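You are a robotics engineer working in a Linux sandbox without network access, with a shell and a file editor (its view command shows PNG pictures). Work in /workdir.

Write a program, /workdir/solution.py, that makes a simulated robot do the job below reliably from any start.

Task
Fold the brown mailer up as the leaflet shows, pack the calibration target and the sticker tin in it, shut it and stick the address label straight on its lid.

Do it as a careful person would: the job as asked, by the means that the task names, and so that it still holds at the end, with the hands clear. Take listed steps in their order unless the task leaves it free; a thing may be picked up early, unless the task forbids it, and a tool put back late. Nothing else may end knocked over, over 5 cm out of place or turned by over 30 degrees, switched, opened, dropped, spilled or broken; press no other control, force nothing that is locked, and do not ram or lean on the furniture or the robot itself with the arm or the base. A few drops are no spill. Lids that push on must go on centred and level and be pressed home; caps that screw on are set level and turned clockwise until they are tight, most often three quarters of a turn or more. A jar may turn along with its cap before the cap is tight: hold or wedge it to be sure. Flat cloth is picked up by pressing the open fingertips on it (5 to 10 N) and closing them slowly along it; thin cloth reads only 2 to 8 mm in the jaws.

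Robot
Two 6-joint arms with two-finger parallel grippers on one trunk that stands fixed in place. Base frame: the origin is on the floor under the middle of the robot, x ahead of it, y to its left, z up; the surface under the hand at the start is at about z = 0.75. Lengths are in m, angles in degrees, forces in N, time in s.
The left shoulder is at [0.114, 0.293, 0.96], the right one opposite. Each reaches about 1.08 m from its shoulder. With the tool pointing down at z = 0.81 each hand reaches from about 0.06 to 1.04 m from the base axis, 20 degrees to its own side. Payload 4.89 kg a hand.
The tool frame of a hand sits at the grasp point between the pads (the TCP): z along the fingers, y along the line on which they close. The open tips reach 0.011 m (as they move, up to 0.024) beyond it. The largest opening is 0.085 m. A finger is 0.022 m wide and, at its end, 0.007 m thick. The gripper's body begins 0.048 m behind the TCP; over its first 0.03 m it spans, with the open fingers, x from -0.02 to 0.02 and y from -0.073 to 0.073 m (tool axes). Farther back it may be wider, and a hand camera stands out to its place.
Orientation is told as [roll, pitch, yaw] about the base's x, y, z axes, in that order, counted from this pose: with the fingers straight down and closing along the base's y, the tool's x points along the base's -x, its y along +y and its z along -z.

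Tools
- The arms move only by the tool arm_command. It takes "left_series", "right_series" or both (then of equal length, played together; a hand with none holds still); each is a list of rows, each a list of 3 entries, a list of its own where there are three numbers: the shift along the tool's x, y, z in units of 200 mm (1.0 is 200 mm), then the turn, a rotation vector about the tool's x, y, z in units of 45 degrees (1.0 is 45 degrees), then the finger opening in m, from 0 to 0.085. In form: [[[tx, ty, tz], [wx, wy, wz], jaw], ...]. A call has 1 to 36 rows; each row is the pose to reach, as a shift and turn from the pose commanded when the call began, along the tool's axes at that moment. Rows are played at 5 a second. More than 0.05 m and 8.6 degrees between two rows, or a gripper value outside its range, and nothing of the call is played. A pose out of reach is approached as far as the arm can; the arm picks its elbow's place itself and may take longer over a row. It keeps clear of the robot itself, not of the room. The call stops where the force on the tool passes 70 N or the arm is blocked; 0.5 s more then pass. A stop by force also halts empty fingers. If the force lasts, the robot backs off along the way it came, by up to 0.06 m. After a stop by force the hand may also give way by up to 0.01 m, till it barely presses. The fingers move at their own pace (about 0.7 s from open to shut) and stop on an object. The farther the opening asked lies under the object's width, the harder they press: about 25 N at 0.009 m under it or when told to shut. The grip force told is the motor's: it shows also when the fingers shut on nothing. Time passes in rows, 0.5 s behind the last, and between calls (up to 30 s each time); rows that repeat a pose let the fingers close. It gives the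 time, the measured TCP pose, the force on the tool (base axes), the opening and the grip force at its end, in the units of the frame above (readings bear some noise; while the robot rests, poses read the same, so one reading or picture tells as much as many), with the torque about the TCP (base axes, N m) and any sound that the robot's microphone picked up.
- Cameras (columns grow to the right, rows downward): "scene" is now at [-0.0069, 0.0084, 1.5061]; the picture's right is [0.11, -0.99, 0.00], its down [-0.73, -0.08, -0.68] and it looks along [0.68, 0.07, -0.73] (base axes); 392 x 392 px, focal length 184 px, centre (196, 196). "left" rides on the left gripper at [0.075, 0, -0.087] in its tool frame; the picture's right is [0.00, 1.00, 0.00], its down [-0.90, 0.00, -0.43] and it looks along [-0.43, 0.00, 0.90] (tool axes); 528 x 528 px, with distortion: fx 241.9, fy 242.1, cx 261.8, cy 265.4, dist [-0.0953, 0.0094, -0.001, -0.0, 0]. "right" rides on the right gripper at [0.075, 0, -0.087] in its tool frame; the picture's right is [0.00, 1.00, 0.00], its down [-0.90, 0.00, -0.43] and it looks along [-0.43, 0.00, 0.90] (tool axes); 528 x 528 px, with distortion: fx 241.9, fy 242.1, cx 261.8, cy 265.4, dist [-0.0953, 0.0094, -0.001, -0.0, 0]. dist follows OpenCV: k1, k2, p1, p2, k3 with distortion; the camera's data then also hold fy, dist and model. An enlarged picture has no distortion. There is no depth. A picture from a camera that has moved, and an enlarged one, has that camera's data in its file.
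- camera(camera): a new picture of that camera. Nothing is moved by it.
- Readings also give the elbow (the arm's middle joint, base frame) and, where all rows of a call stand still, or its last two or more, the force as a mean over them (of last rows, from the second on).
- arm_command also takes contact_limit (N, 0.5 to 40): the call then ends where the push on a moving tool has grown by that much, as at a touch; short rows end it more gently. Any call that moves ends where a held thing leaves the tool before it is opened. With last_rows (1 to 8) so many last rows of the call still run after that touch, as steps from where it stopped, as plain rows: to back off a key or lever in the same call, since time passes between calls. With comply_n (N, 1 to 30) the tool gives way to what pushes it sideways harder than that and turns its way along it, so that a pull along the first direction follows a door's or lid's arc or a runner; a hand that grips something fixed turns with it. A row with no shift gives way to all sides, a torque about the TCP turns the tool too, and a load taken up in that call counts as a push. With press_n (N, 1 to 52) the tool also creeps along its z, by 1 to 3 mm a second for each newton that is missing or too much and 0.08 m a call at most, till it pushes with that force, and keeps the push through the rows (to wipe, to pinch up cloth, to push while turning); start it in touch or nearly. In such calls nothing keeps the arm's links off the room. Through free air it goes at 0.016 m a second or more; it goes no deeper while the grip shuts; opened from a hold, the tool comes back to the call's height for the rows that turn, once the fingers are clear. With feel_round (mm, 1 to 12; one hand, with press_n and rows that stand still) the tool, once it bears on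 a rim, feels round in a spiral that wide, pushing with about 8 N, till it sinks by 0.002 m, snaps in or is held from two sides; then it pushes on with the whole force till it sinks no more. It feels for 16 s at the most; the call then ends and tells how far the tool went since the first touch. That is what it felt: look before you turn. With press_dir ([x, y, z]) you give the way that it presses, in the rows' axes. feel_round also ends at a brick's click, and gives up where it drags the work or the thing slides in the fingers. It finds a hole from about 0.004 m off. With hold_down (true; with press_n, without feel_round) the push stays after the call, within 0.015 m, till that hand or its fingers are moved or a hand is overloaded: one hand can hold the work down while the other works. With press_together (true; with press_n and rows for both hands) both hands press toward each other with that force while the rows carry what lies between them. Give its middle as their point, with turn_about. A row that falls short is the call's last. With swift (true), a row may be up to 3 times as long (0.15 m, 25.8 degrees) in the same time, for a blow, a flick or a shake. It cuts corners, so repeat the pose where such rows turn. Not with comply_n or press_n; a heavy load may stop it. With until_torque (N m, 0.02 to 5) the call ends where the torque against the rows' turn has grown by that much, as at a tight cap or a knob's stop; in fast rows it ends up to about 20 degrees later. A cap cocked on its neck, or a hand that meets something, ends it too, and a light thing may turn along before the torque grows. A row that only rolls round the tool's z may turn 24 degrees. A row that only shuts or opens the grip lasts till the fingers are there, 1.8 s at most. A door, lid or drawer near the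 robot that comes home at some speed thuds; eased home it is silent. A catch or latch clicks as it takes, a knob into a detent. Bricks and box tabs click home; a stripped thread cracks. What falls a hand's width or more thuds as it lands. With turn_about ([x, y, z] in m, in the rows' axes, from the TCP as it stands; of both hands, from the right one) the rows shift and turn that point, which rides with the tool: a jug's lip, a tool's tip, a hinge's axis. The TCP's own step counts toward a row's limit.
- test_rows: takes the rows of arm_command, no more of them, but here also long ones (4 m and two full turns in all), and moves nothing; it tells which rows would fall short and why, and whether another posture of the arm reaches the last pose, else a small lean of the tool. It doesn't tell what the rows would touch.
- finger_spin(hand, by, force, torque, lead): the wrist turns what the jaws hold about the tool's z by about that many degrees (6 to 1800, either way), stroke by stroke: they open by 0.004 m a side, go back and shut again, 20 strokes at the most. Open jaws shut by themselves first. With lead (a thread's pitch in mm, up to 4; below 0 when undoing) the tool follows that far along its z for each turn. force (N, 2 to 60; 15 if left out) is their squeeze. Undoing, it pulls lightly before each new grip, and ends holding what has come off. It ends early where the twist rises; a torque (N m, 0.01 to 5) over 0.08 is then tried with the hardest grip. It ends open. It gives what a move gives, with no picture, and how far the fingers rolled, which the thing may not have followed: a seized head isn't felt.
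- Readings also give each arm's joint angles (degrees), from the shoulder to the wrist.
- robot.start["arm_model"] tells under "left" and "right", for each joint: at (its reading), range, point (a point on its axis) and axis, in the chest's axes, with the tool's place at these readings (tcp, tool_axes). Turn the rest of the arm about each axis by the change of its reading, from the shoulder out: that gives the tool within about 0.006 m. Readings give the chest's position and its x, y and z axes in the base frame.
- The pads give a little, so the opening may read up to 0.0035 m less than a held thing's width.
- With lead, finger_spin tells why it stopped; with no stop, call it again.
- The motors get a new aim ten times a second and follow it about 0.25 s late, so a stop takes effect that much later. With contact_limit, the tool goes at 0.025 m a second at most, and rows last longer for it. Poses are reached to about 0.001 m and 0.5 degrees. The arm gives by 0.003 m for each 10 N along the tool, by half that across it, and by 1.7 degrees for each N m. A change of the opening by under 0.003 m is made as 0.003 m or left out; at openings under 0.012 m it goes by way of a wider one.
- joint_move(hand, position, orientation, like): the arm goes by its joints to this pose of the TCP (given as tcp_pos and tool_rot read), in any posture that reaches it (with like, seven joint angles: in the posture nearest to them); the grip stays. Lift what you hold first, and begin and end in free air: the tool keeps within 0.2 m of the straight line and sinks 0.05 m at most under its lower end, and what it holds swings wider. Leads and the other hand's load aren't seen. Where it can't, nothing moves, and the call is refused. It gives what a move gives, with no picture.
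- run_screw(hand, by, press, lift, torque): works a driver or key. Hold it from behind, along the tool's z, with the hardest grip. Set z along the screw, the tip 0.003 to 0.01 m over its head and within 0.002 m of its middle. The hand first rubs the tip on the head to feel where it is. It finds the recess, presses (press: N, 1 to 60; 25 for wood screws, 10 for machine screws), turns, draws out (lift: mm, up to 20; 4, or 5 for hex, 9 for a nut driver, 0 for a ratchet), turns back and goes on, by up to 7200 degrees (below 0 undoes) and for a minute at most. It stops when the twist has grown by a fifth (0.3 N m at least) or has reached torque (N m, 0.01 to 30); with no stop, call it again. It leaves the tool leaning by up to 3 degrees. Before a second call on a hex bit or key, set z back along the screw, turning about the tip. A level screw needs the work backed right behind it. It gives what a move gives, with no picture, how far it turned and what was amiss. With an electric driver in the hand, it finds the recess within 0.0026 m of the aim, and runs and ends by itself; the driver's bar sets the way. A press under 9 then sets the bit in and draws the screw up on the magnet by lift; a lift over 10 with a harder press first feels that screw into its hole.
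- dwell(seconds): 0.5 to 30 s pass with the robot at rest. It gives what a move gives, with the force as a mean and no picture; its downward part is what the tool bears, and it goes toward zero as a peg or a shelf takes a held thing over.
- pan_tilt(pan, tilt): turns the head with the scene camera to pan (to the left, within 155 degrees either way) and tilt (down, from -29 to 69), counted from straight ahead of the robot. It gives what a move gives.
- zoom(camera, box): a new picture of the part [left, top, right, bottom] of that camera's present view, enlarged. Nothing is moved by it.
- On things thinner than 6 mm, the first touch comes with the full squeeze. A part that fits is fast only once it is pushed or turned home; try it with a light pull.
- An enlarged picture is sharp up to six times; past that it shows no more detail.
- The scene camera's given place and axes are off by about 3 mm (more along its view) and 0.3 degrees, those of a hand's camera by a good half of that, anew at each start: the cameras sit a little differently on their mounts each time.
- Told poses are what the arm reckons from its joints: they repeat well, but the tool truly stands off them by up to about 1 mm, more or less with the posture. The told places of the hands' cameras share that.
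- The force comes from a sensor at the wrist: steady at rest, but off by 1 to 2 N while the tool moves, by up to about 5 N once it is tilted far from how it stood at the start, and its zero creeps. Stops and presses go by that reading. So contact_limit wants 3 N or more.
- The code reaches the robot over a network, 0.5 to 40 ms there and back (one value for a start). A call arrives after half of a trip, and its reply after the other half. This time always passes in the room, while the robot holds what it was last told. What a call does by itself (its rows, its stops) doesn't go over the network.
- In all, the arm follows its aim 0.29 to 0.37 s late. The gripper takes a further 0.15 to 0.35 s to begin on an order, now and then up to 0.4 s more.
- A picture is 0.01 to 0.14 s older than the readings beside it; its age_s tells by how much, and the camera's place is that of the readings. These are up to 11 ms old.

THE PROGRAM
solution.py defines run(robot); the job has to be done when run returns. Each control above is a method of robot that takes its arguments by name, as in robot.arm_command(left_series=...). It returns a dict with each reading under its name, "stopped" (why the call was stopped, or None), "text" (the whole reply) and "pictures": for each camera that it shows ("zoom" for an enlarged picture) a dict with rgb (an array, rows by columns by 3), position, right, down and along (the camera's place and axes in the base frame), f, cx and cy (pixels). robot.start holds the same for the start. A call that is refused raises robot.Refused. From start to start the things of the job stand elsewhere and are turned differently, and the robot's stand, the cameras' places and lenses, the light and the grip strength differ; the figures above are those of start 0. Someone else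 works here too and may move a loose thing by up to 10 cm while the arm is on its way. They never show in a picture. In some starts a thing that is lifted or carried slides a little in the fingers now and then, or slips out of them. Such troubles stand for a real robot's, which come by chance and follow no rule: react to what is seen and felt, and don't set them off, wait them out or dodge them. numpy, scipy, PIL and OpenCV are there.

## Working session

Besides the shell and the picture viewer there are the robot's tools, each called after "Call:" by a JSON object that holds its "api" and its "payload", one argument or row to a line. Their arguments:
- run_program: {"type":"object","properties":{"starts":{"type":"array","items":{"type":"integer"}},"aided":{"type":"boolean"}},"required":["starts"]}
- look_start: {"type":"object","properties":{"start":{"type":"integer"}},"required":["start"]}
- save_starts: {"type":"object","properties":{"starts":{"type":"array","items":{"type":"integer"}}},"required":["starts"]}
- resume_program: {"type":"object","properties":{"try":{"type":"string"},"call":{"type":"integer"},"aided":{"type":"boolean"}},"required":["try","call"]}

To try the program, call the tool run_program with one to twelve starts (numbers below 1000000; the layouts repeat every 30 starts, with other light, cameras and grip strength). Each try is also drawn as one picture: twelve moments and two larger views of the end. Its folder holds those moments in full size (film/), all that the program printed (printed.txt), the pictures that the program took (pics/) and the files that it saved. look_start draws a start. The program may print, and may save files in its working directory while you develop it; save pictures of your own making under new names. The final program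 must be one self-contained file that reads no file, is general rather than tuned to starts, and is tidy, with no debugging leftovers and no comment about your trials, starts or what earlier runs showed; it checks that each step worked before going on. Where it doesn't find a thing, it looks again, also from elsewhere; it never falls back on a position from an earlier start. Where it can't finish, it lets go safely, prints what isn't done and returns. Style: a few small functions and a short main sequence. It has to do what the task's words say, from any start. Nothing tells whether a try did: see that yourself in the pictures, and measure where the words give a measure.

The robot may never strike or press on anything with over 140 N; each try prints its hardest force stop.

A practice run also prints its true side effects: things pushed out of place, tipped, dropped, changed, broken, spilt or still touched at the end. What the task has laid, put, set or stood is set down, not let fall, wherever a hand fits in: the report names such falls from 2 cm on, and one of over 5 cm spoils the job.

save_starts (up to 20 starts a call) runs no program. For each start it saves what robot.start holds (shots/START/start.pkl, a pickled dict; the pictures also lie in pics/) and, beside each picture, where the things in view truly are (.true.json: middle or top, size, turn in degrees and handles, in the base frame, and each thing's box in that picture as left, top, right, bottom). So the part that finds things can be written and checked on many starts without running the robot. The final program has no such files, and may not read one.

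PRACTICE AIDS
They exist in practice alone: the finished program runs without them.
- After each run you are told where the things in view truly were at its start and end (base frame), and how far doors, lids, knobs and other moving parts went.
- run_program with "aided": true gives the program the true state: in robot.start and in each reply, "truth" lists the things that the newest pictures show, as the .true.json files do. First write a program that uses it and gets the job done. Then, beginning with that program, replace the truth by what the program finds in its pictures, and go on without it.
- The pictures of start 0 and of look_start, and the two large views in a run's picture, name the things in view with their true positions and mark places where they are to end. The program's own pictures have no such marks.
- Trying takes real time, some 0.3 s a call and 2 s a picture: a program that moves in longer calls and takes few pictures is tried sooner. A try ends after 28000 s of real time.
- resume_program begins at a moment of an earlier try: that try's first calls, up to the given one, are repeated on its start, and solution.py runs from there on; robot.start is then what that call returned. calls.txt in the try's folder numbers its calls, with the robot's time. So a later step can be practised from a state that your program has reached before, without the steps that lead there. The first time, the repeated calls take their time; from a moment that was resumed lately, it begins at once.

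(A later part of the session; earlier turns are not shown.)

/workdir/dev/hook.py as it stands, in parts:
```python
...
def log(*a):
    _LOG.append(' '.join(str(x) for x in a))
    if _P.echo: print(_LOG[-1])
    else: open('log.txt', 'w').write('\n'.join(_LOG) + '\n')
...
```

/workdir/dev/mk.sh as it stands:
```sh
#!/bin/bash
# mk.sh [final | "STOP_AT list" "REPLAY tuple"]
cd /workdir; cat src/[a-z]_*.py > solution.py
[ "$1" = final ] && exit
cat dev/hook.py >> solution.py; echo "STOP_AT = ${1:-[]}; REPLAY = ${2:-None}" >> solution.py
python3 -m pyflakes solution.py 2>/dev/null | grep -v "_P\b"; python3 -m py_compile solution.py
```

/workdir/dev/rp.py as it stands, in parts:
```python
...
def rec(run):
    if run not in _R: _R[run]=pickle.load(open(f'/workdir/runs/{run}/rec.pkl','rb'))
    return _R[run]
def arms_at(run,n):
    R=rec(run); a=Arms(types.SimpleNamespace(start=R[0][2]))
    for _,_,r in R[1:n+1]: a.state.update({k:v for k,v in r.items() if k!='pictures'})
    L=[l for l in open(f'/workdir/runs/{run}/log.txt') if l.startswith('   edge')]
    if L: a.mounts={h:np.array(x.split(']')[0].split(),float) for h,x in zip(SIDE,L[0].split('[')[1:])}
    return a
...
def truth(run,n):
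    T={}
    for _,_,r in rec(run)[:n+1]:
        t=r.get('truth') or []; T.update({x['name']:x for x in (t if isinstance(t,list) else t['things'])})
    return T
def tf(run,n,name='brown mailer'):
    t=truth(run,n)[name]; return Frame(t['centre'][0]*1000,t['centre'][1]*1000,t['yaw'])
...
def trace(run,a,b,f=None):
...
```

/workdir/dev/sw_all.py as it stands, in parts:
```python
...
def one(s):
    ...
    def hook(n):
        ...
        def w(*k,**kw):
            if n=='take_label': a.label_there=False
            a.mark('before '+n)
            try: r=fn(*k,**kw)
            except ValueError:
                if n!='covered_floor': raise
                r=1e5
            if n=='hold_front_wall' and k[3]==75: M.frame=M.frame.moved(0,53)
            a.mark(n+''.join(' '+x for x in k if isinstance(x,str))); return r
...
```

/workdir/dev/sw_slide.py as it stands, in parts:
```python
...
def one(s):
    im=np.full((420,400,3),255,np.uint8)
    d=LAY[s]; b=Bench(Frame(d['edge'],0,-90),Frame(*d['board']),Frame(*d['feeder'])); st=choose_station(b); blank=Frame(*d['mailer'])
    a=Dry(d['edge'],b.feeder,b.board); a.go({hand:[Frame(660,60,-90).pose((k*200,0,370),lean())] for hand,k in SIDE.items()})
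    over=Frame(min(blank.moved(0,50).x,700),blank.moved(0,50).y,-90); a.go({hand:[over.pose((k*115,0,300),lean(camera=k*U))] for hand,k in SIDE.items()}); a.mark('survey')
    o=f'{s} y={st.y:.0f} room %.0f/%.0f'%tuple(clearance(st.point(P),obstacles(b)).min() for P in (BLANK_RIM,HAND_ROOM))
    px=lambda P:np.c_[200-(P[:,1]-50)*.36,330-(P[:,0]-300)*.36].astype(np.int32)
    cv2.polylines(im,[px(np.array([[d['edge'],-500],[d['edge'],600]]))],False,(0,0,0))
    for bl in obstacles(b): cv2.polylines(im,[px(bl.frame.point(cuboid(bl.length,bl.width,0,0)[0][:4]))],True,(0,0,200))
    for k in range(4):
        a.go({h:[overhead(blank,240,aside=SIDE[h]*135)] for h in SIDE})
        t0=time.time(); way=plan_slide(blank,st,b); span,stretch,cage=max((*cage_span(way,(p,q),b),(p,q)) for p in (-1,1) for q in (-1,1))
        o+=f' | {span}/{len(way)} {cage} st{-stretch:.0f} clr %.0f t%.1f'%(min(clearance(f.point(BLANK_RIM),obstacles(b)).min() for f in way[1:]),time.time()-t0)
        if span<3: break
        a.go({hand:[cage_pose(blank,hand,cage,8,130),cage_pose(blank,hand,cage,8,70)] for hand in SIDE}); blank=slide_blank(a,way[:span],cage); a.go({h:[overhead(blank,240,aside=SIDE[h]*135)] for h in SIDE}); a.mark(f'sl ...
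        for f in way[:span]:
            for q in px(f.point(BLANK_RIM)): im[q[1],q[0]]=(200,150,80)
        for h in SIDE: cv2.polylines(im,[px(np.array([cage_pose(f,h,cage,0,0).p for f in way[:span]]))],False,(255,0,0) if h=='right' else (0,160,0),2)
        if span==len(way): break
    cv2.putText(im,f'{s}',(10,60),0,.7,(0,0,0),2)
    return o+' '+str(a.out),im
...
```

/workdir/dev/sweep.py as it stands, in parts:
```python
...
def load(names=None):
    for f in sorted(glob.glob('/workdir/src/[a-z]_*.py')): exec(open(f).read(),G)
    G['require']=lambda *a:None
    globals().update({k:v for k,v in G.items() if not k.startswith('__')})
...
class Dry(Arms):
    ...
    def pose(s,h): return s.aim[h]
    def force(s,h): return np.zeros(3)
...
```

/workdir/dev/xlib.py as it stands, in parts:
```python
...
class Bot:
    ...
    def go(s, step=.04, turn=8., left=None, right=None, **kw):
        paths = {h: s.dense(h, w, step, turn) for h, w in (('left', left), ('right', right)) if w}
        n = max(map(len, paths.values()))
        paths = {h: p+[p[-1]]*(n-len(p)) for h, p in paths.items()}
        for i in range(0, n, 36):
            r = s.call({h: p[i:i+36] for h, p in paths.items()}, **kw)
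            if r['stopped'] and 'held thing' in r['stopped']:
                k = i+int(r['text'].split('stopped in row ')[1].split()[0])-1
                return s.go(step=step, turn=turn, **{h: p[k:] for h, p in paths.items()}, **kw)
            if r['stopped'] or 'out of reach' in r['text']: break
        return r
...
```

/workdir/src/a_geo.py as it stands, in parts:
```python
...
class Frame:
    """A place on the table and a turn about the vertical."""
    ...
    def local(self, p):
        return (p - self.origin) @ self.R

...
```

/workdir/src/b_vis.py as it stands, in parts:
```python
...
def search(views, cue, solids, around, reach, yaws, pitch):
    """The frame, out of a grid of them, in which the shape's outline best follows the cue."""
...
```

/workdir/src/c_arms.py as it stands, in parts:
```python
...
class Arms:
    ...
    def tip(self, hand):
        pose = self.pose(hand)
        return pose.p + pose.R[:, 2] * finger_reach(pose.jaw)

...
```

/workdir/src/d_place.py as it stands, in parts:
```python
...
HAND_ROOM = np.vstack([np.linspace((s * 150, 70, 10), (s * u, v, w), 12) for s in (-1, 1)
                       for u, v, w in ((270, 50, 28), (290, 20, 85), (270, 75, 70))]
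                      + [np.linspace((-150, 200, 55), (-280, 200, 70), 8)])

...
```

```bash
cd /workdir && python3 - <<'E'
import pickle,glob,re,numpy as np
st=pickle.load(open('shots/4/start.pkl','rb')); print(st['arm_model']['left']['range'] if 'range' in st['arm_model']['left'] else st['arm_model']['left'].keys())
for f in sorted(glob.glob('runs/*/rec.pkl')):
    R=pickle.load(open(f,'rb')); m=max(max(r[h+'_joint angles'][3] for h in('left','right')) for n,k,r in R if 'left_joint angles' in r)
    print(f[5:-8],m,[l[:200] for n,k,r in R for l in r['text'].split('\n') if 'reach' in l][:1])
E
cat runs/037_start11/printed.txt | cut -c1-260 | head -30; cat runs/036_start11/printed.txt | cut -c1-260 | head -20
```

```text
[[-170.0, 170.0], [-95.0, 112.0], [0.0, 0.0], [2.0, 164.0], [-66.0, 273.0], [-170.0, 170.0], [-175.0, 175.0]]
035_start0 132.8 []
035_start1 110.3 []
035_start10 109.3 []
035_start11 125.5 []
035_start14 103.2 []
035_start2 124.6 []
036_start11 146.8 []
036_start9 140.2 []
038_start0 143.2 []
038_start1 146.9 []
039_start10 135.5 []
039_start11 148.8 ["right hand out of reach, approached as far as the arm can: row 9 (row 9: the arm would meet the robot's body; short by 0.011 m and 0.0 degrees)"]
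039_start12 141.7 []
039_start13 149.2 []
039_start14 132.5 []
039_start18 135.1 []
039_start2 142.0 []
039_start3 143.5 []
040_start11 126.2 []
041_start11 128.3 []
042_start11 143.9 []
043_start11 130.2 []
044_start12 141.7 []
045_start12 141.7 []
0 [5.012e+02 2.135e+02 2.000e-01] F[1.5 2.1 5.8] T[0.02, -0.08, 0.03] [351.3 -73.   -0.5] F[0.2 0.3 0.2] T[-0.04, 0.04, 0.02] [0.428, 0.07] 
0 [5.003e+02 2.128e+02 3.000e-01] F[1.4 2.1 5.9] T[0.02, -0.05, -0.02] [352.9 -71.7  -0.6] F[-0.2  0.   0.4] T[0.01, -0.03, 0.01] [0.428, 0.07] 
0 [4.985e+02 2.114e+02 4.000e-01] F[2.3 1.7 4.7] T[-0.05, -0.02, 0.0] [354.1 -70.5  -0.4] F[0.3 0.  0.1] T[-0.01, 0.04, 0.0] [0.428, 0.07] 
1 [4.976e+02 2.105e+02 3.000e-01] F[2.  2.6 4.8] T[-0.07, 0.01, 0.0] [355.  -69.   -0.4] F[ 0.   0.3 -0.2] T[-0.05, 0.0, -0.01] [0.428, 0.07] 
1 [4.969e+02 2.096e+02 3.000e-01] F[2.  2.4 5. ] T[0.0, 0.04, -0.01] [356.  -68.2  -0.6] F[-0.1  0.1  0.7] T[-0.03, -0.02, -0.01] [0.428, 0.07] 
1 [495.6 208.5   0.5] F[2.6 1.6 4.3] T[-0.08, 0.01, 0.0] [357.6 -67.7  -0.4] F[0.  0.  0.5] T[-0.01, 0.0, -0.01] [0.428, 0.07] 
2 [497.2 208.1   0.6] F[-3.9  1.8  7. ] T[-0.01, -0.02, 0.01] [ 3.585e+02 -6.670e+01 -1.000e-01] F[-0.3 -0.3  0. ] T[0.03, -0.04, 0.01] [0.428, 0.07] 
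2 [5.011e+02 2.068e+02 4.000e-01] F[-4.2  1.1  7. ] T[-0.08, -0.02, -0.02] [ 3.60e+02 -6.64e+01  1.00e-01] F[-0.4  0.4  0.1] T[-0.06, -0.05, 0.01] [0.428, 0.07] 
2 [5.044e+02 2.062e+02 3.000e-01] F[-4.6  0.8  6.7] T[-0.05, -0.1, 0.0] [ 3.613e+02 -6.560e+01  1.000e-01] F[-0.4  0.1  0. ] T[-0.05, -0.03, 0.0] [0.429, 0.07] 
3 [5.093e+02 2.056e+02 5.000e-01] F[-3.6  1.4  6.9] T[0.02, 0.06, 0.01] [361.8 -64.7  -0. ] F[-0.5 -0.2  0.4] T[-0.03, -0.05, -0.01] [0.432, 0.071] 
3 [5.125e+02 2.050e+02 5.000e-01] F[-4.2  1.   7.3] T[-0.07, 0.0, -0.01] [ 3.638e+02 -6.440e+01  1.000e-01] F[-0.1 -0.3  0.2] T[0.0, 0.02, 0.0] [0.434, 0.071] 
3 [5.169e+02 2.040e+02 4.000e-01] F[-3.7  0.9  6.1] T[0.06, 0.01, 0.0] [365.2 -63.7  -0.4] F[-0.4  0.4 -0.1] T[-0.08, -0.04, -0.01] [0.437, 0.071] 
4 [5.201e+02 2.038e+02 5.000e-01] F[-2.8  2.4  7.4] T[-0.03, -0.01, 0.05] [ 3.667e+02 -6.270e+01 -3.000e-01] F[-0.3 -0.4  0.4] T[-0.05, -0.01, 0.02] [0.44, 0.071] 
4 [5.244e+02 2.026e+02 2.000e-01] F[-5.   2.5  9.1] T[-0.01, -0.01, 0.0] [ 3.68e+02 -6.18e+01 -3.00e-01] F[-0.5  0.   0.2] T[-0.05, -0.05, 0.0] [0.443, 0.071] 
4 [5.281e+02 2.018e+02 3.000e-01] F[-4.7  0.6  7.9] T[-0.03, 0.0, 0.0] [ 3.697e+02 -6.150e+01  1.000e-01] F[-0.5 -0.3  0.2] T[0.01, -0.04, 0.0] [0.445, 0.071] 
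5 [5.311e+02 2.014e+02 4.000e-01] F[-4.4  1.1  6.7] T[-0.03, -0.07, 0.01] [370.4 -60.7  -0. ] F[-0.8 -0.2  0.1] T[-0.02, -0.06, 0.0] [0.447, 0.071] 
5 [5.356e+02 2.003e+02 3.000e-01] F[-3.4  1.   7. ] T[-0.08, 0.06, 0.0] [ 3.72e+02 -5.97e+01  2.00e-01] F[-0.5  0.   0.1] T[-0.07, -0.01, 0.01] [0.451, 0.071] 
5 [5.393e+02 1.996e+02 3.000e-01] F[-4.9  0.3  8.2] T[-0.01, -0.04, 0.0] [ 3.739e+02 -5.930e+01  1.000e-01] F[-0.4  0.3  0.2] T[-0.11, 0.01, 0.0] [0.453, 0.071] 
6 [5.429e+02 1.991e+02 3.000e-01] F[-4.4  1.5  8. ] T[-0.04, -0.01, -0.01] [374.7 -58.5  -0.8] F[-0.8 -0.2  0.5] T[-0.05, -0.05, 0.0] [0.455, 0.071] 
6 [5.468e+02 1.980e+02 4.000e-01] F[-3.9  2.8  7.6] T[-0.1, -0.03, 0.01] [376.4 -57.4  -0.6] F[-0.6 -0.9  0.6] T[-0.01, 0.04, 0.02] [0.458, 0.071] 
6 [550.5 197.2   0.6] F[-3.6  0.3  7.1] T[0.0, 0.03, 0.0] [377.9 -57.   -0.5] F[-0.1 -0.5 -0.3] T[-0.03, 0.05, 0.01] [0.46, 0.071] 
```

```bash
cd /workdir && sed -i 's/((270, 50, 28), (290, 20, 85), (270, 75, 70))/((240, 50, 15), (256, 75, 55), (300, 20, 70), (335, -10, 70))/; s/(-280, 200, 70), 8)/(-295, 225, 70), 8)/' src/d_place.py && export OMP_NUM_THREADS=1 && python3 dev/sw_all.py | sed 's/pick: board=-1[0-9](l); //g; s/take_label: feeder=4(r); lay_label: hands=6()//' ; sed -i 's/a.go({hand:\[cage_pose(blank,hand,cage,8,130)/a.go({hand:[cage_pose(blank,hand,cage,8,130)/' dev/sw_slide.py; python3 dev/sw_slide.py
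```

```text
0 edge 490 y=60 t=414 
1 edge 440 y=105 t=414 fold_ears right: feeder=10(rw3); raise_side_wall right: table=12(r hand); raise_side_wall left: table=12(l hand); 
2 edge 540 y=-40 t=409 
3 edge 490 y=60 t=410 
4 edge 490 y=60 t=414 
5 edge 540 y=60 t=414 
6 edge 440 y=30 t=415 raise_side_wall right: table=12(r hand); raise_side_wall left: table=12(l hand); 
7 edge 490 y=60 t=413 
8 edge 490 y=60 t=412 
9 edge 440 y=60 t=412 raise_side_wall right: table=12(r hand); raise_side_wall left: table=12(l hand); 
10 edge 590 y=-60 t=413 fold_ears right: feeder=8(r); take_label: feeder=4(r); lay_label: joint=-1(l2) hands=6()
11 edge 390 y=80 t=414 fold_ears left: joint=-2(l2); raise_side_wall right: joint=0(r2) table=10(r hand); raise_side_wall left: joint=0(l2) table=10(l hand); 
12 edge 440 y=70 t=415 raise_side_wall right: table=12(r hand); raise_side_wall left: table=12(l hand); 
13 edge 440 y=60 t=411 raise_side_wall right: table=12(r hand); raise_side_wall left: table=12(l hand); 
14 edge 540 y=185 t=409 
15 edge 540 y=0 t=414 
16 edge 490 y=60 t=409 
17 edge 490 y=60 t=411 
18 edge 540 y=80 t=412 
19 edge 490 y=60 t=415 
0 y=60 room 51/58 | 25/25 (1, 1) st621 clr 32 t0.1 []
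1 y=105 room 66/25 | 33/33 (1, -1) st744 clr 34 t0.2 []
2 y=-40 room 41/26 | 21/21 (1, -1) st785 clr 9 t0.7 []
3 y=60 room 70/39 | 14/14 (1, -1) st520 clr 38 t0.0 []
4 y=60 room 87/34 | 18/18 (1, 1) st591 clr 42 t0.0 []
5 y=60 room 51/35 | 26/26 (1, 1) st661 clr 14 t0.6 []
6 y=30 room 44/25 | 17/17 (1, 1) st500 clr 34 t0.1 []
7 y=60 room 104/57 | 31/31 (1, 1) st727 clr 65 t0.1 []
8 y=60 room 66/41 | 19/19 (1, -1) st535 clr 66 t0.1 []
9 y=60 room 115/55 | 16/16 (1, -1) st499 clr 75 t0.0 []
10 y=-60 room 25/7 | 17/17 (1, 1) st671 clr 18 t0.0 []
11 y=80 room 80/27 | 22/22 (1, 1) st624 clr 14 t0.5 []
12 y=70 room 80/25 | 26/26 (1, 1) st573 clr 72 t0.1 []
13 y=60 room 124/43 | 28/28 (1, 1) st622 clr 61 t0.1 []
14 y=185 room 55/27 | 18/46 (-1, 1) st629 clr 14 t1.7 | 32/32 (1, -1) st785 clr 15 t0.6 ['slide0: joint=3(r5)']
15 y=0 room 37/20 | 19/19 (1, 1) st606 clr 28 t0.1 []
16 y=60 room 74/43 | 34/34 (1, 1) st785 clr 14 t1.1 []
17 y=60 room 97/41 | 17/17 (1, -1) st534 clr 49 t0.1 []
18 y=80 room 58/25 | 23/23 (1, -1) st682 clr 15 t0.1 []
19 y=60 room 110/45 | 21/21 (1, -1) st608 clr 42 t0.1 []
```

```bash
cd /workdir && dev/mk.sh
```

```text
(no output)
```

Call:
{"api": "run_program", "payload": {
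  "starts": [10,11],
  "aided": true
}}

```text
start 10: the program ran to its end; ended at 532 s after 280 calls; force stops 0; side effects: none; picture: runs/046_start10/film.png
truly, at the start (base frame, m): brown mailer middle [0.723, -0.086, 0.751], turned -124.0 degrees; calibration target middle [0.744, 0.297, 0.766], turned 120.0 degrees; brown mailer inside top [0.726, -0.088, 0.753], turned -124.0 degrees; sticker tin middle [0.666, 0.261, 0.766], turned 108.0 degrees; address label middle [0.69, -0.391, 0.825], turned -63.0 degrees; kitting board middle [0.709, 0.281, 0.754], turned 115.0 degrees; brown mailer right inner wall middle [0.623, -0.237, 0.751], turned to -0.0 degrees (shut 90.0, open 0.0); brown mailer right wall top middle [0.64, -0.211, 0.751], turned to -0.0 degrees (shut 90.0, open 0.0); brown mailer right front ear middle [0.598, -0.132, 0.751], turned to -0.0 degrees (shut 90.0, open 0.0); brown mailer right outer wall middle [0.658, -0.184, 0.751], turned to -0.0 degrees (shut 90.0, open 0.0); brown mailer left front ear middle [0.716, 0.047, 0.751], turned to -0.0 degrees (shut 90.0, open 0.0); brown mailer right back ear middle [0.729, -0.219, 0.751], turned to 0.0 degrees (shut 90.0, open 0.0); label feeder middle [0.744, -0.362, 0.787], turned -63.0 degrees; brown mailer front wall middle [0.656, -0.042, 0.751], turned to 0.0 degrees (shut 90.0, open 0.0); brown mailer right lid wing middle [0.802, -0.256, 0.751], turned to 0.0 degrees (shut 90.0, open 0.0); brown mailer left outer wall middle [0.788, 0.012, 0.751], turned to -0.0 degrees (shut 90.0, open 0.0)
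truly, at the end (base frame, m): address label middle [0.657, -0.066, 0.809], turned -89.0 degrees; brown mailer right wall top middle [0.659, -0.13, 0.81], turned to 82.8 degrees (shut 90.0, open 0.0); brown mailer left wall top middle [0.657, 0.041, 0.81], turned to 86.8 degrees (shut 90.0, open 0.0); brown mailer right lid wing middle [0.66, -0.12, 0.786], turned to 94.8 degrees (shut 90.0, open 0.0); brown mailer right outer wall middle [0.659, -0.133, 0.781], turned to 89.6 degrees (shut 90.0, open 0.0); brown mailer right inner wall middle [0.659, -0.126, 0.782], turned to 96.4 degrees (shut 90.0, open 0.0); brown mailer left lid wing middle [0.659, 0.03, 0.786], turned to 97.2 degrees (shut 90.0, open 0.0); brown mailer left outer wall middle [0.657, 0.044, 0.781], turned to 89.5 degrees (shut 90.0, open 0.0); brown mailer left inner wall middle [0.657, 0.037, 0.782], turned to 92.4 degrees (shut 90.0, open 0.0); brown mailer lid middle [0.659, -0.045, 0.807], turned to 91.5 degrees (shut 90.0, open 0.0); brown mailer front wall middle [0.606, -0.045, 0.78], turned to 89.3 degrees (shut 90.0, open 0.0); brown mailer tuck flap middle [0.609, -0.045, 0.779], turned to 88.0 degrees (shut 90.0, open 0.0); brown mailer back wall middle [0.709, -0.044, 0.781], turned to 91.2 degrees (shut 90.0, open 0.0); label feeder middle [0.744, -0.362, 0.787], turned -63.0 degrees; kitting board middle [0.709, 0.281, 0.754], turned 115.0 degrees
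truly, parts that move: brown mailer right inner wall turns from 90 (shut) to 0 (open) degrees: -0 at the start, -0 to 109.2 on the way, 96.4 at the end; brown mailer right wall top turns from 90 (shut) to 0 (open) degrees: -0 at the start, -0.9 to 90.9 on the way, 82.8 at the end; brown mailer right front ear turns from 90 (shut) to 0 (open) degrees: -0 at the start, -9.7 to 114.4 on the way, 89.4 at the end; brown mailer right outer wall turns from 90 (shut) to 0 (open) degrees: -0 at the start, -0 to 90.4 on the way, 89.6 at the end; brown mailer left front ear turns from 90 (shut) to 0 (open) degrees: -0 at the start, -9.7 to 112.3 on the way, 89.4 at the end; brown mailer right back ear turns from 90 (shut) to 0 (open) degrees: 0 at the start, -27.8 to 114.1 on the way, 89.5 at the end; brown mailer front wall turns from 90 (shut) to 0 (open) degrees: 0 at the start, -1 to 139.5 on the way, 89.3 at the end; brown mailer right lid wing turns from 90 (shut) to 0 (open) degrees: 0 at the start, 0 to 165.9 on the way, 94.8 at the end

start 11: the program ran to its end; ended at 561 s after 310 calls; force stops 0; side effects: none; picture: runs/046_start11/film.png
truly, at the start (base frame, m): brown mailer middle [0.554, 0.001, 0.751], turned -53.0 degrees; calibration target middle [0.544, 0.431, 0.766], turned -99.0 degrees; brown mailer inside top [0.557, 0.003, 0.753], turned -53.0 degrees; sticker tin middle [0.628, 0.41, 0.766], turned -111.0 degrees; address label middle [0.486, -0.265, 0.825], turned -80.0 degrees; kitting board middle [0.581, 0.422, 0.754], turned -104.0 degrees; brown mailer right front ear middle [0.555, -0.133, 0.751], turned to -0.0 degrees (shut 90.0, open 0.0); brown mailer right outer wall middle [0.624, -0.093, 0.751], turned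 to -0.0 degrees (shut 90.0, open 0.0); brown mailer front wall middle [0.49, -0.047, 0.751], turned to 0.0 degrees (shut 90.0, open 0.0); label feeder middle [0.546, -0.254, 0.787], turned -80.0 degrees; brown mailer right wall top middle [0.644, -0.119, 0.751], turned to -0.0 degrees (shut 90.0, open 0.0); brown mailer right inner wall middle [0.663, -0.144, 0.751], turned to -0.0 degrees (shut 90.0, open 0.0); brown mailer right back ear middle [0.681, -0.037, 0.751], turned to 0.0 degrees (shut 90.0, open 0.0); brown mailer back wall middle [0.618, 0.049, 0.751], turned to -0.0 degrees (shut 90.0, open 0.0); table scale tare button middle [0.694, 0.72, 0.769], slid to -0.0 (shut 0.0, open 0.002); brown mailer left front ear middle [0.426, 0.039, 0.751], turned to -0.0 degrees (shut 90.0, open 0.0)
truly, at the end (base frame, m): brown mailer middle [0.457, 0.084, 0.751], turned -88.0 degrees; address label middle [0.486, -0.265, 0.825], turned -80.0 degrees; brown mailer lid middle [0.458, 0.084, 0.807], turned to 91.5 degrees (shut 90.0, open 0.0); brown mailer right wall top middle [0.46, -0.001, 0.81], turned to 84.6 degrees (shut 90.0, open 0.0); brown mailer back wall middle [0.508, 0.086, 0.781], turned to 91.2 degrees (shut 90.0, open 0.0); brown mailer left wall top middle [0.455, 0.169, 0.81], turned to 84.5 degrees (shut 90.0, open 0.0); brown mailer front wall middle [0.405, 0.083, 0.78], turned to 89.3 degrees (shut 90.0, open 0.0); brown mailer tuck flap middle [0.408, 0.083, 0.779], turned to 88.0 degrees (shut 90.0, open 0.0); brown mailer right lid wing middle [0.46, 0.009, 0.786], turned to 93.9 degrees (shut 90.0, open 0.0); brown mailer right inner wall middle [0.46, 0.003, 0.782], turned to 94.6 degrees (shut 90.0, open 0.0); brown mailer left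 lid wing middle [0.456, 0.159, 0.786], turned to 96.9 degrees (shut 90.0, open 0.0); brown mailer right outer wall middle [0.46, -0.004, 0.781], turned to 89.5 degrees (shut 90.0, open 0.0); brown mailer left inner wall middle [0.455, 0.166, 0.782], turned to 94.7 degrees (shut 90.0, open 0.0); brown mailer left outer wall middle [0.455, 0.173, 0.781], turned to 89.5 degrees (shut 90.0, open 0.0); label feeder middle [0.546, -0.254, 0.787], turned -80.0 degrees; kitting board middle [0.581, 0.422, 0.754], turned -104.0 degrees
truly, parts that move: brown mailer right front ear turns from 90 (shut) to 0 (open) degrees: -0 at the start, -9 to 113.7 on the way, 89.4 at the end; brown mailer right outer wall turns from 90 (shut) to 0 (open) degrees: -0 at the start, -0 to 90.4 on the way, 89.5 at the end; brown mailer front wall turns from 90 (shut) to 0 (open) degrees: 0 at the start, 0 to 139.1 on the way, 89.3 at the end; brown mailer right wall top turns from 90 (shut) to 0 (open) degrees: -0 at the start, -0.9 to 97.9 on the way, 84.6 at the end; brown mailer right inner wall turns from 90 (shut) to 0 (open) degrees: -0 at the start, -0 to 110.3 on the way, 94.6 at the end; brown mailer right back ear turns from 90 (shut) to 0 (open) degrees: 0 at the start, -47.7 to 116.6 on the way, 89.5 at the end; brown mailer back wall turns from 90 (shut) to 0 (open) degrees: -0 at the start, -0 to 153.5 on the way, 91.2 at the end; table scale tare button slides from 0 (shut) to 2 (open) mm: -0 at the start, -0 to -0 on the way, -0 at the end
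```

```bash
cd /workdir; cat > dev/lg.sh <<'E'
#!/bin/bash
# lg.sh [-s] NNN... : logs; -s = only the unusual lines
cd /workdir; S=0; [ "$1" = -s ] && S=1 && shift
for d in $( [ -z "$1" ] && ls -d runs/* | tail -1 || for n in "$@"; do ls -d runs/${n}*; done); do echo "== $d"
python3 - $d $S <<'P'
import sys,re
d,S=sys.argv[1],int(sys.argv[2]); last={}; out=[]; seen=set()
for l in open(d+'/log.txt'):
    l=l.rstrip()
    if '|' in l:
        a,b=l.split('|'); now=dict(re.findall(r'([A-Za-z]+)(-?\d+)',b)); l=a+'|'+' '.join(k+v for k,v in now.items() if abs(int(v)-int(last.get(k,0)))>2 or l.startswith('end') and k in('lid','tuck')); last=now
    l=l.replace('the force on the tool changed by as much','touch').replace('the force on the tool changed by as muc','touch').replace('stopped in ','').replace(' hand)',')')
    if re.search(r'touch$|held thing',l) and not (S==0 and 'held' in l): continue
    if S:
        if l.startswith('#'):
            tag=l.split(' ',2)[2]
            if tag in seen and not tag.startswith('hold_front'): out.append('AGAIN '+l)
            seen.add(tag); continue
        m=re.search(r'err\(([-\d.]+),([-\d.]+),([-\d.]+)\).*sup ([\d.]+)',l)
        if m and max(abs(float(m[1])),abs(float(m[2])))<3.6 and abs(float(m[3]))<1.5 and float(m[4])>(.5 if 'feeder' in l else .68): continue
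        if 'click' in l or 'covered' in l or '   edge' in l: continue
    out.append(l[:200])
print('\n'.join(out))
P
done
E
dev/lg.sh 046_start11; dev/lg.sh -s 046_start10
```

```text
== runs/046_start11
#0 0s survey
   #4 feeder (545.2,-252.0,279.8) err(-2.1,-0.5,-0.2) sup 0.56
   edge 391.0 -89.8 board (580.2,417.5,76.1) err(4.6,0.3,0.1) blank (552.9,0.2,307.2) err(0.0,-1.3,0.2) [-0.58 -0.12  4.32  0.17  0.38 -0.07] [ 0.25 -0.71  2.12  0.1   0.09 -0.26]
#8 10s bring_to_station
   #12 mailer (551.8,0.2,307.2) err(-0.7,-2.2,0.2) sup 0.95 |
   #16 mailer (552.6,0.5,307.7) err(-0.5,-1.4,0.7) sup 0.70 |
#16 19s slide_blank
   #24 mailer (421.5,82.9,-94.6) err(1.4,-2.4,0.4) sup 0.88 |
   #28 mailer (422.7,83.4,-94.2) err(0.7,-1.2,0.8) sup 0.74 |
#28 41s slide_blank
   #36 mailer (424.9,81.7,-93.6) err(0.4,-2.0,0.4) sup 0.87 |
   #40 mailer (425.9,82.2,-93.2) err(-0.1,-1.1,0.8) sup 0.70 |
#40 55s slide_blank
   #48 mailer (419.8,82.1,-94.2) err(1.0,-2.1,-0.2) sup 0.88 |
   #52 mailer (421.0,81.6,-94.6) err(1.4,-0.9,-0.6) sup 0.77 |
#52 73s slide_blank
   #60 mailer (423.2,81.1,-92.1) err(1.0,-2.7,-0.1) sup 0.87 |
#60 83s raise_front_wall
   #72 mailer (424.9,81.2,-92.2) err(0.9,-2.1,-0.2) sup 0.95 front=83 |front82
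#72 112s crease_back_wall
   #85 mailer (423.1,81.1,-92.4) err(1.0,-1.8,0.6) sup 0.95 front=81 back=32 lid=4 |back35
#85 138s raise_back_wall
   #99 mailer (421.9,81.4,-92.0) err(0.6,-2.1,-0.0) sup 0.91 front=77 back=89 lid=2 |front76 Rbe-21 back90 Lbe-21
#99 175s hold_front_wall left
#102 182s fold_ears left
   #111 mailer (411.2,81.0,-89.8) err(1.0,-2.8,0.2) sup 0.91 front=81 back=79 lid=2 |front80 back80 Lfe88 Lbe82
#111 206s hold_front_wall right
#114 212s fold_ears right
   #123 mailer (411.0,81.6,-89.9) err(0.4,-3.0,0.1) sup 0.96 front=81 back=79 lid=0 |Rfe87 Rbe83
#123 236s hold_front_wall right
#126 242s right_back_wall right
#129 252s raise_side_wall right
#133 262s lock_side_wall right
   #144 row 4 (right): touch heard: click
   #150 mailer (411.1,83.3,-89.6) err(-0.3,-1.9,0.4) sup 0.96 front=89 back=88 lid=2 |Rout90 front90 Rtop85 Rin94 Rbe89 back86
#150 289s hold_front_wall left
#153 296s raise_side_wall left
#157 307s lock_side_wall left
   #161 row 2 (left): the held thing left the tool; the comman
   #163 row 2 (left): the held thing left the tool; the comman
   #170 row 4 (left): touch heard: click
   #176 mailer (408.8,83.7,-89.2) err(0.3,-2.2,0.8) sup 0.98 front=90 back=89 lid=1 |back89 Lbe89 Lout90 Ltop84 Lin95
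#176 335s hold_front_wall left
   #184 mailer (461.9,85.2,-89.2) err(0.8,-3.1,0.8) sup 0.97 front=90 back=90 lid=-0 |
#184 349s pack calibration target
   #187 calibration target (543.3,429.6,261.1) err(1.5,-0.5,0.1) sup 0.95
#187 354s pick calibration target
   #190 calibration target (543.9,428.8,261.2) err(2.2,0.2,0.2) sup 0.97
#194 366s put calibration target
   #197 calibration target (433.4,244.0,181.1) err(3.6,1.0,0.1) sup 0.92
   #200 mailer (462.3,84.7,-89.6) err(1.3,-2.7,0.4) sup 0.97 front=90 back=90 lid=0 |
   #208 covered 5281
#208 387s pack sticker tin
   #211 sticker tin (626.1,408.8,69.0) err(1.8,-1.3,-0.0) sup 0.90
#211 390s pick sticker tin
   #214 sticker tin (627.2,408.8,69.2) err(1.4,-0.3,0.2) sup 0.76
#218 401s put sticker tin
   #219 row 9 (left): the held thing left the tool; the comman
   #222 sticker tin None sup 0.33
   #225 mailer (462.3,84.7,-89.6) err(1.3,-2.7,0.4) sup 0.97 front=90 back=90 lid=0 |
   #228 covered 5234
   #231 sticker tin (513.5,312.7,27.6) err(-1.2,-1.2,0.6) sup 0.79
#231 415s pick sticker tin
   #234 sticker tin (512.4,309.5,27.5) err(1.2,1.1,0.5) sup 0.72
#238 424s put sticker tin
   #241 sticker tin None sup 0.48
   #244 mailer (462.3,84.8,-89.6) err(1.2,-2.7,0.4) sup 0.97 front=90 back=90 lid=0 |
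   #252 covered 8819
#252 442s shut
   #256 mailer (462.5,85.1,-89.4) err(0.9,-2.5,0.6) sup 0.98 front=91 back=89 lid=1 |
#256 445s fold_wing right
   #266 mailer (460.8,85.1,-88.6) err(-0.1,-2.2,0.4) sup 0.98 front=91 back=89 lid=1 |Rwing94
#266 468s fold_wing left
   #276 mailer (457.7,84.0,-88.2) err(-0.1,-2.3,-0.2) sup 0.95 front=91 back=88 lid=3 |Lwing97
#276 491s close_lid
#276 491s crease_tuck
   #292 mailer (455.1,83.5,-88.1) err(0.4,-1.9,-0.1) sup 0.98 front=90 back=90 lid=85 |tuck88 lid92
#292 531s stick_label
   #295 feeder (542.4,-253.8,280.3) err(-0.9,-3.5,0.3) sup 0.64
   #298 label (484.7,-264.4,280.3) err(-0.8,-1.2,0.3) sup 0.92
#298 537s take_label
   #305 mailer (455.3,84.0,-88.1) err(-0.0,-1.7,-0.1) sup 0.74 front=91 back=91 lid=75 |
#305 551s lay_label
   #308 label None sup 0.00
PRINT Stopped because the label is not in the fingers. Not done: stick the label on.
#308 556s let_go
end #310 561s real 674s cpu 26s |tuck88 lid92
== runs/046_start10
   #28 mailer (645.3,-41.7,-101.9) err(1.4,1.6,0.1) sup 0.59 |
AGAIN #28 40s slide_blank
   #196 sticker tin (645.2,111.7,-0.4) err(-3.2,2.3,-0.4) sup 0.58
PRINT The mailer is folded, packed, shut and labelled.
end #280 532s real 636s cpu 24s |lid92 tuck88
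```

```bash
cd /workdir && cat > /tmp/t4.py <<'E'
import sys; sys.path.insert(0,'/workdir/dev')
from rp import *
run='046_start11'
g=tf(run,298,'address label'); R=rec(run)
for n in range(299,310):
    if R[n][0]=='camera': continue
    A=arms_at(run,n); T=truth(run,n)['address label']
    print(n,R[n][0],g.local(A.tip('right')),A.force('right')@g.R,A.pose('right').jaw,A.state['right_grip_force'],R[n][2]['stopped'],g.local(np.array(T['centre'])*1000),T['tilt'],'pics',list(R[n][2].get('pictures',{})))
st=Frame(413,80,-89.8)
trace(run,17,57,st)
run='046_start10'
g=[n for n,c in enumerate(rec(run))]
E
python3 /tmp/t4.py; grep -n "take_label" -A3 runs/046_start10/log.txt | cut -c1-100
```

```text
299 arm_command [ -1.2 -39.3  86.1] [-0.1  1.3  1.4] 24.0 0.1 None [ 0.  0. 75.] 0 pics []
300 arm_command [-1.1 -7.3 93.3] [1.  1.1 0.5] 0.0 31.4 None [ 0.7  3.9 83. ] 0 pics []
301 arm_command [ -0.9  -7.3 103. ] [0.8 0.9 0.6] 0.0 32.3 None [ 0.  0. 75.] 0 pics []
302 arm_command [ -0.9  -7.5 132.4] [0.7 1.1 0.7] 0.0 31.2 None [ 0.  0. 75.] 0 pics []
303 arm_command [ -1.   -7.5 132.4] [0.6 1.2 1. ] 0.0 31.7 None [ 0.  0. 75.] 0 pics []
304 dwell [ -1.   -7.5 132.4] [0.7 1.2 0.8] 0.0 31.7 None [ 0.  0. 75.] 0 pics []
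306 arm_command [-330.1   18.6   91. ] [0.1 1.1 1.2] 0.0 31.8 None [ 0.  0. 75.] 0 pics []
307 dwell [-330.2   18.5   91.1] [-0.   1.1  1.2] 0.0 32.2 None [ 0.  0. 75.] 0 pics []
309 arm_command [-330.2   18.5   91.1] [0.4 1.2 1.3] 0.0 31.6 None [ 0.  0. 75.] 0 pics []
17 21s arm 3 L[  2.3 -10.5  13.9] F[ 0.1 -0.1  0.4] j0.0 R[158.5 288.   13.4] F[-0.1  0.1  0.8] j0.0   (array([ 79., 141.]), 37, 0) 
18 22s arm 4 L[  2.2 -10.7   3. ] F[ 0.3 -0.1  1. ] j0.0 R[158.4 287.8   3. ] F[-0.3  0.4  0.8] j0.0   (array([ 79., 141.]), 37, 0) 
19 33s arm 23 L[-145.9  -67.8    3.2] F[-0.4 -0.2  0.7] j0.0 R[145.6  63.6   2.7] F[-0.5  0.5  0.6] j0.0   (array([-4., 11.]), -5, 0) Lfe-3
20 34s arm 4 L[-149.9  -72.4  112.4] F[ 0.2 -0.8  0. ] j0.0 R[149.9  68.1 112.3] F[-0.5  0.3  0.1] j0.0   (array([-4., 11.]), -5, 0) 
21 36s arm 6 L[-150.1   -1.8  240.8] F[-0.2 -0.2 -0.3] j0.0 R[150.4  -2.1 240.8] F[-0.6  0.2  0. ] j0.0   (array([-4., 11.]), -5, 0) 
22 37s dwe 0 L[-149.9   -1.8  240.5] F[-0.1 -0.2 -0.1] j0.0 R[150.5  -2.  240.5] F[-0.7  0.   0.1] j0.0   (array([-4., 11.]), -5, 0) 
25 40s arm 9 L[-159.7  -50.7   71.8] F[-0.  -0.8  0.7] j0.0 R[154.5  66.8  71.6] F[-0.1  0.7  0.9] j0.0   (array([-4., 11.]), -5, 0) 
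26 41s dwe 0 L[-159.7  -50.2   71.8] F[ 0.7 -0.8  1.1] j0.0 R[154.4  66.3  71.6] F[-0.3  0.4  1.1] j0.0   (array([-4., 11.]), -5, 0) 
29 43s arm 3 L[-160.9  -50.3   13.8] F[ 0.3 -0.2  0.6] j0.0 R[155.2  67.8  13.2] F[-0.1  0.2  0.5] j0.0   (array([-4., 11.]), -5, 0) 
30 44s arm 4 L[-160.7  -50.4    2.7] F[0.1 0.2 1. ] j0.0 R[155.3  67.5   2.4] F[-0.7  0.4  0.7] j0.0   (array([-4., 11.]), -5, 0) 
31 47s arm 7 L[-147.1  -41.5    3. ] F[-0.5 -0.8  0.7] j0.0 R[146.6  84.9   2.8] F[-0.3 -0.1  0.6] j0.0   (array([-2., 14.]), -4, 0) Lfe-3
32 48s arm 4 L[-152.   -46.1  111.9] F[ 0.7 -0.4  0.6] j0.0 R[150.8  88.9 112.1] F[-0.7  0.2  0.4] j0.0   (array([-2., 14.]), -4, 0) 
33 50s arm 6 L[-150.6   21.7  239.9] F[-0.2 -0.2  0.7] j0.0 R[148.6  21.  240.3] F[-0.4  0.4  0.1] j0.0   (array([-2., 14.]), -4, 0) 
34 51s dwe 0 L[-150.6   21.8  239.8] F[-0.  -0.2  0.6] j0.0 R[148.7  21.2 240.3] F[-0.4  0.5  0. ] j0.0   (array([-2., 14.]), -4, 0) 
37 54s arm 9 L[-158.4  -49.3   71.9] F[-0.  -0.4  0.6] j0.0 R[154.8  73.4  71.5] F[-0.3  0.4  0.6] j0.0   (array([-2., 14.]), -4, 0) 
38 55s dwe 0 L[-158.4  -49.1   72.1] F[-0.  -0.3  0.6] j0.0 R[154.9  73.3  71.6] F[-0.6  0.1  1. ] j0.0   (array([-2., 14.]), -4, 0) 
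41 60s arm 3 L[-158.4  -50.2   13.8] F[ 0.4 -0.   1.3] j0.0 R[154.5  74.1  13.9] F[0.2 0.3 1.2] j0.0   (array([-2., 14.]), -4, 0) 
42 61s arm 4 L[-158.4  -49.6    2.4] F[ 0.1 -0.2  1.1] j0.0 R[154.6  74.1   2.9] F[-0.5  0.8  0.8] j0.0   (array([-2., 14.]), -4, 0) 
43 64s arm 11 L[-145.9  -67.4    2.5] F[ 0.5 -0.   0.8] j0.0 R[145.7  63.4   2.7] F[-0.6  1.2  0.5] j0.0   (array([-3.,  9.]), -4, 0) Lfe-3
44 66s arm 4 L[-150.1  -72.8  111.8] F[ 0.4 -0.5  0.3] j0.0 R[150.   67.9 111.9] F[0.1 0.5 0.4] j0.0   (array([-3.,  9.]), -4, 0) 
45 68s arm 6 L[-149.9   -1.4  239.9] F[-0.1 -0.6  0.1] j0.0 R[150.5  -2.3 240.8] F[-0.2  0.5  0.1] j0.0   (array([-3.,  9.]), -4, 0) 
46 69s dwe 0 L[-149.9   -1.3  239.7] F[-0.1 -0.3  0.1] j0.0 R[150.6  -2.5 240.1] F[-0.2  0.2  0.1] j0.0   (array([-3.,  9.]), -4, 0) 
49 72s arm 8 L[-148.7   90.    72. ] F[-0.  -0.1  0.9] j0.0 R[144.6 -75.5  71.3] F[-0.9  0.4  0.7] j0.0   (array([-3.,  9.]), -4, 0) 
50 73s dwe 0 L[-148.7   90.    72.2] F[-0.1  0.2  0.9] j0.0 R[144.5 -75.6  71.4] F[-1.1  0.5  0.9] j0.0   (array([-3.,  9.]), -4, 0) 
53 75s arm 3 L[-148.5   90.7   13.5] F[-0.3  0.   0.8] j0.0 R[143.7 -76.5  14.2] F[-0.5  0.4  0.5] j0.0   (array([-3.,  9.]), -4, 0) 
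54 76s arm 4 L[-148.2   90.8    2.3] F[-0.1  0.1  1. ] j0.0 R[143.6 -76.6   2.8] F[-0.7  0.   0.7] j0.0   (array([-3.,  9.]), -4, 0) 
55 78s arm 5 L[-143.4   86.5    2.8] F[0.5 0.3 0.9] j0.0 R[141.2 -58.9   2.7] F[-0.3 -0.4  0.4] j0.0   (array([-2., 13.]), -2, 0) 
56 80s arm 4 L[-147.8   91.5  111.8] F[ 0.1 -0.1  0.5] j0.0 R[145.5 -63.4 112.1] F[-0.8 -0.2  0.7] j0.0   (array([-2., 13.]), -2, 0) 
57 82s arm 6 L[-151.3   14.8  240.4] F[-0.1 -0.1  0. ] j0.0 R[148.2  13.2 240.3] F[-0.1 -0.1 -0.2] j0.0   (array([-2., 13.]), -2, 0) 
71:#253 479s take_label
72-   #260 mailer (657.8,-44.4,-89.7) err(0.4,-0.2,0.3) sup 0.98 front=90 back=91 lid=84 | Rin96 Rto
73-#260 493s lay_label
74-   #263 label (659.7,-65.2,-89.4) err(-0.8,-0.3,0.6) tilt34 sup 0.85
```

```bash
cd /workdir && head -14 runs/046_start10/log.txt | cut -c1-150; cat > /tmp/t4.py <<'E'
import sys; sys.path.insert(0,'/workdir/dev')
from rp import *
run='046_start10'
st=Frame(613,-60,-90)
trace(run,17,19,st); trace(run,29,31,st)
for run in ('046_start10','039_start13','039_start2','039_start18'):
  n0=[int(l.split()[0][1:]) for l in open(f'/workdir/runs/{run}/log.txt') if 'take_label' in l][0]
  g=tf(run,n0,'address label'); R=rec(run)
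  for n in range(n0+1,n0+5):
    A=arms_at(run,n); T=truth(run,n)['address label']
    print(n,R[n][0],g.local(A.tip('right')),A.force('right')@g.R,A.pose('right').jaw,A.state['right_grip_force'],R[n][2]['stopped'],g.local(np.array(T['centre'])*1000),T['tilt'])
print(rec('046_start11')[300][2]['text'][-600:]); print(truth('046_start11',300)['address label']); print(truth('046_start10',255)['address label'])
E
python3 /tmp/t4.py
```

```text
#0 0s survey
   #4 feeder (741.4,-363.6,297.1) err(0.2,-3.0,0.1) sup 0.64
   edge 592.0 -90.0 board (709.4,280.9,114.8) err(-0.3,-0.3,-0.2) blank (723.0,-86.3,236.3) err(0.2,0.2,0.3) [ 0.04 -0.09  1.59  0.03 -0.12 -0.04] [1.
#8 9s bring_to_station
   #12 mailer (723.9,-86.8,236.3) err(0.2,1.2,0.3) sup 0.88 | 
   #16 mailer (723.7,-86.8,236.5) err(0.3,1.1,0.5) sup 0.72 | 
#16 19s slide_blank
   #24 mailer (643.7,-41.1,-102.3) err(1.2,-0.0,-0.3) sup 0.88 | 
   #28 mailer (645.3,-41.7,-101.9) err(1.4,1.6,0.1) sup 0.59 | 
#28 40s slide_blank
   #36 mailer (621.5,-48.6,-93.7) err(0.6,0.6,0.3) sup 0.93 | 
#36 55s raise_front_wall
   #39 stopped in row 3 (left hand): the force on the tool changed by as much
   #48 mailer (622.8,-47.6,-94.0) err(-0.4,-0.2,-0.0) sup 0.97 front=84 | front82
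17 21s arm 3 L[-139.9  135.    13.5] F[-0.3  1.2  2.1] j0.0 R[193.3  86.9  13.6] F[0.  0.6 0.1] j0.0   (array([ 26., 110.]), -34, 0) 
18 22s arm 4 L[-139.9  134.7    2.6] F[0.5 0.3 0.9] j0.0 R[193.4  86.5   2.5] F[0.2 0.6 0.1] j0.0   (array([ 26., 110.]), -34, 0) 
19 32s arm 19 L[-155.8  -67.     2.8] F[0.3 1.1 0.7] j0.0 R[135.   65.1   2.1] F[0.  0.4 0. ] j0.0   (array([-20.,  31.]), -12, 0) 
29 45s arm 3 L[-182.9   -7.2   13.5] F[0.2 1.2 1.2] j0.0 R[145.4  68.8  13.9] F[-0.1 -0.1  0.1] j0.0   (array([-20.,  31.]), -12, 0) 
30 46s arm 4 L[-182.7   -7.5    1.5] F[-0.4  0.9  1.3] j0.0 R[145.3  68.6   2.8] F[ 0.3 -0.3  0.5] j0.0   (array([-20.,  31.]), -12, 0) 
31 50s arm 13 L[-155.7  -66.6    2. ] F[-0.3  0.7  0.6] j0.0 R[136.5  64.6   2.8] F[ 0.1  0.6 -0.2] j0.0   (array([-12.,   8.]), -4, 0) Lfe-3
254 arm_command [ -0.5 -37.2  86. ] [-0.6 -0.8  0.2] 24.1 0.0 None [ 0.  0. 75.] 0
255 arm_command [-0.2 -4.5 93.2] [-0.7 -1.3 -0.3] 0.3 21.0 None [ 0.1  6.7 87. ] 30
256 arm_command [ -0.4  -4.5 102.5] [-0.5 -1.2  0. ] 0.3 20.2 None [ 0.1  6.7 95. ] 31
257 arm_command [ -0.4  -4.7 132.8] [-0.7 -1.4  0.3] 0.3 20.9 None [  0.1   6.7 125. ] 33
220 arm_command [ -0.  -38.6  85. ] [-1.7  2.4 -1.4] 24.0 0.1 None [ 0.  0. 75.] 0
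221 arm_command [-0.4 -6.  93.2] [-1.7  2.1 -1.3] 0.3 31.8 None [ 0.6  6.3 91. ] 12
222 arm_command [ -0.3  -6.1 102.9] [-1.9  1.6 -1.3] 0.3 32.1 None [ 0.6  6.3 99. ] 16
223 arm_command [ -0.3  -5.9 132.8] [-1.5  2.7 -1.3] 0.3 31.1 None [  0.6   6.3 129. ] 17
211 arm_command [  0.  -37.2  86.4] [ 1.  -3.6  3.3] 24.0 0.1 None [ 0.  0. 75.] 0
212 arm_command [ 0.2 -5.1 92.8] [ 0.1 -3.5  2.5] 0.3 32.5 None [-0.1  5.8 86. ] 30
213 arm_command [  0.2  -5.1 102.9] [ 1.  -3.6  2.5] 0.3 32.5 None [-0.1  5.8 95. ] 34
214 arm_command [  0.1  -5.3 133. ] [ 0.6 -3.7  2.3] 0.3 32.6 None [ -0.1   5.8 125. ] 34
210 arm_command [  0.1 -34.8  85.9] [2.9 0.3 2.5] 24.1 0.1 None [ 0.  0. 75.] 0
211 arm_command [-0.  -3.1 93.5] [ 2.6 -0.1  2.3] 0.3 22.9 None [-0.5  6.3 87. ] 33
212 arm_command [  0.2  -3.1 102.9] [1.9 0.1 2.1] 0.3 23.1 None [-0.5  6.3 97. ] 34
213 arm_command [ -0.1  -2.9 133.2] [ 3.1 -0.3  1.7] 0.3 22.3 None [ -0.5   6.3 127. ] 34
, -7.1, 0.0, 115.8, 108.4, 89.6, 7.6]
left_elbow: [0.007, 0.419, 1.3818]
right_tcp_pos: [0.4595, -0.2566, 0.8545]
right_tool_rot: [-60.6, 15.5, 74.4]
right_wrist_force: [1.3, -0.8, 0.5]
right_mean force: [1.04, -0.7, 0.7]
right_ft_torque: [0.02, 0.25, -0.07]
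right_width: 0.0
right_grip_force: 31.4
right_joint angles: [26.3, 40.8, 0.0, 146.1, 236.9, 132.8, -77.9]
right_elbow: [0.306, -0.2909, 1.2819]
right joints allow a turn about the tool's z of: [250.0, -90.0]
chest position: [0.0001, -0.0001, 0.9601]
chest axes: [[1.0, 0.0, 0.0], [0.0, 1.0, 0.0], [0.0, 0.0, 1.0]]
head pan, tilt: [5.9, 57.1]
{'name': 'address label', 'centre': [0.49, -0.265, 0.833], 'size': [0.07, 0.044, 0.0], 'yaw': -80.0, 'tilt': 0, 'foot_top_z': [0.825, 0.84]}
{'name': 'address label', 'centre': [0.696, -0.388, 0.837], 'size': [0.07, 0.044, 0.0], 'yaw': -62.0, 'tilt': 30, 'foot_top_z': [0.825, 0.848]}
```

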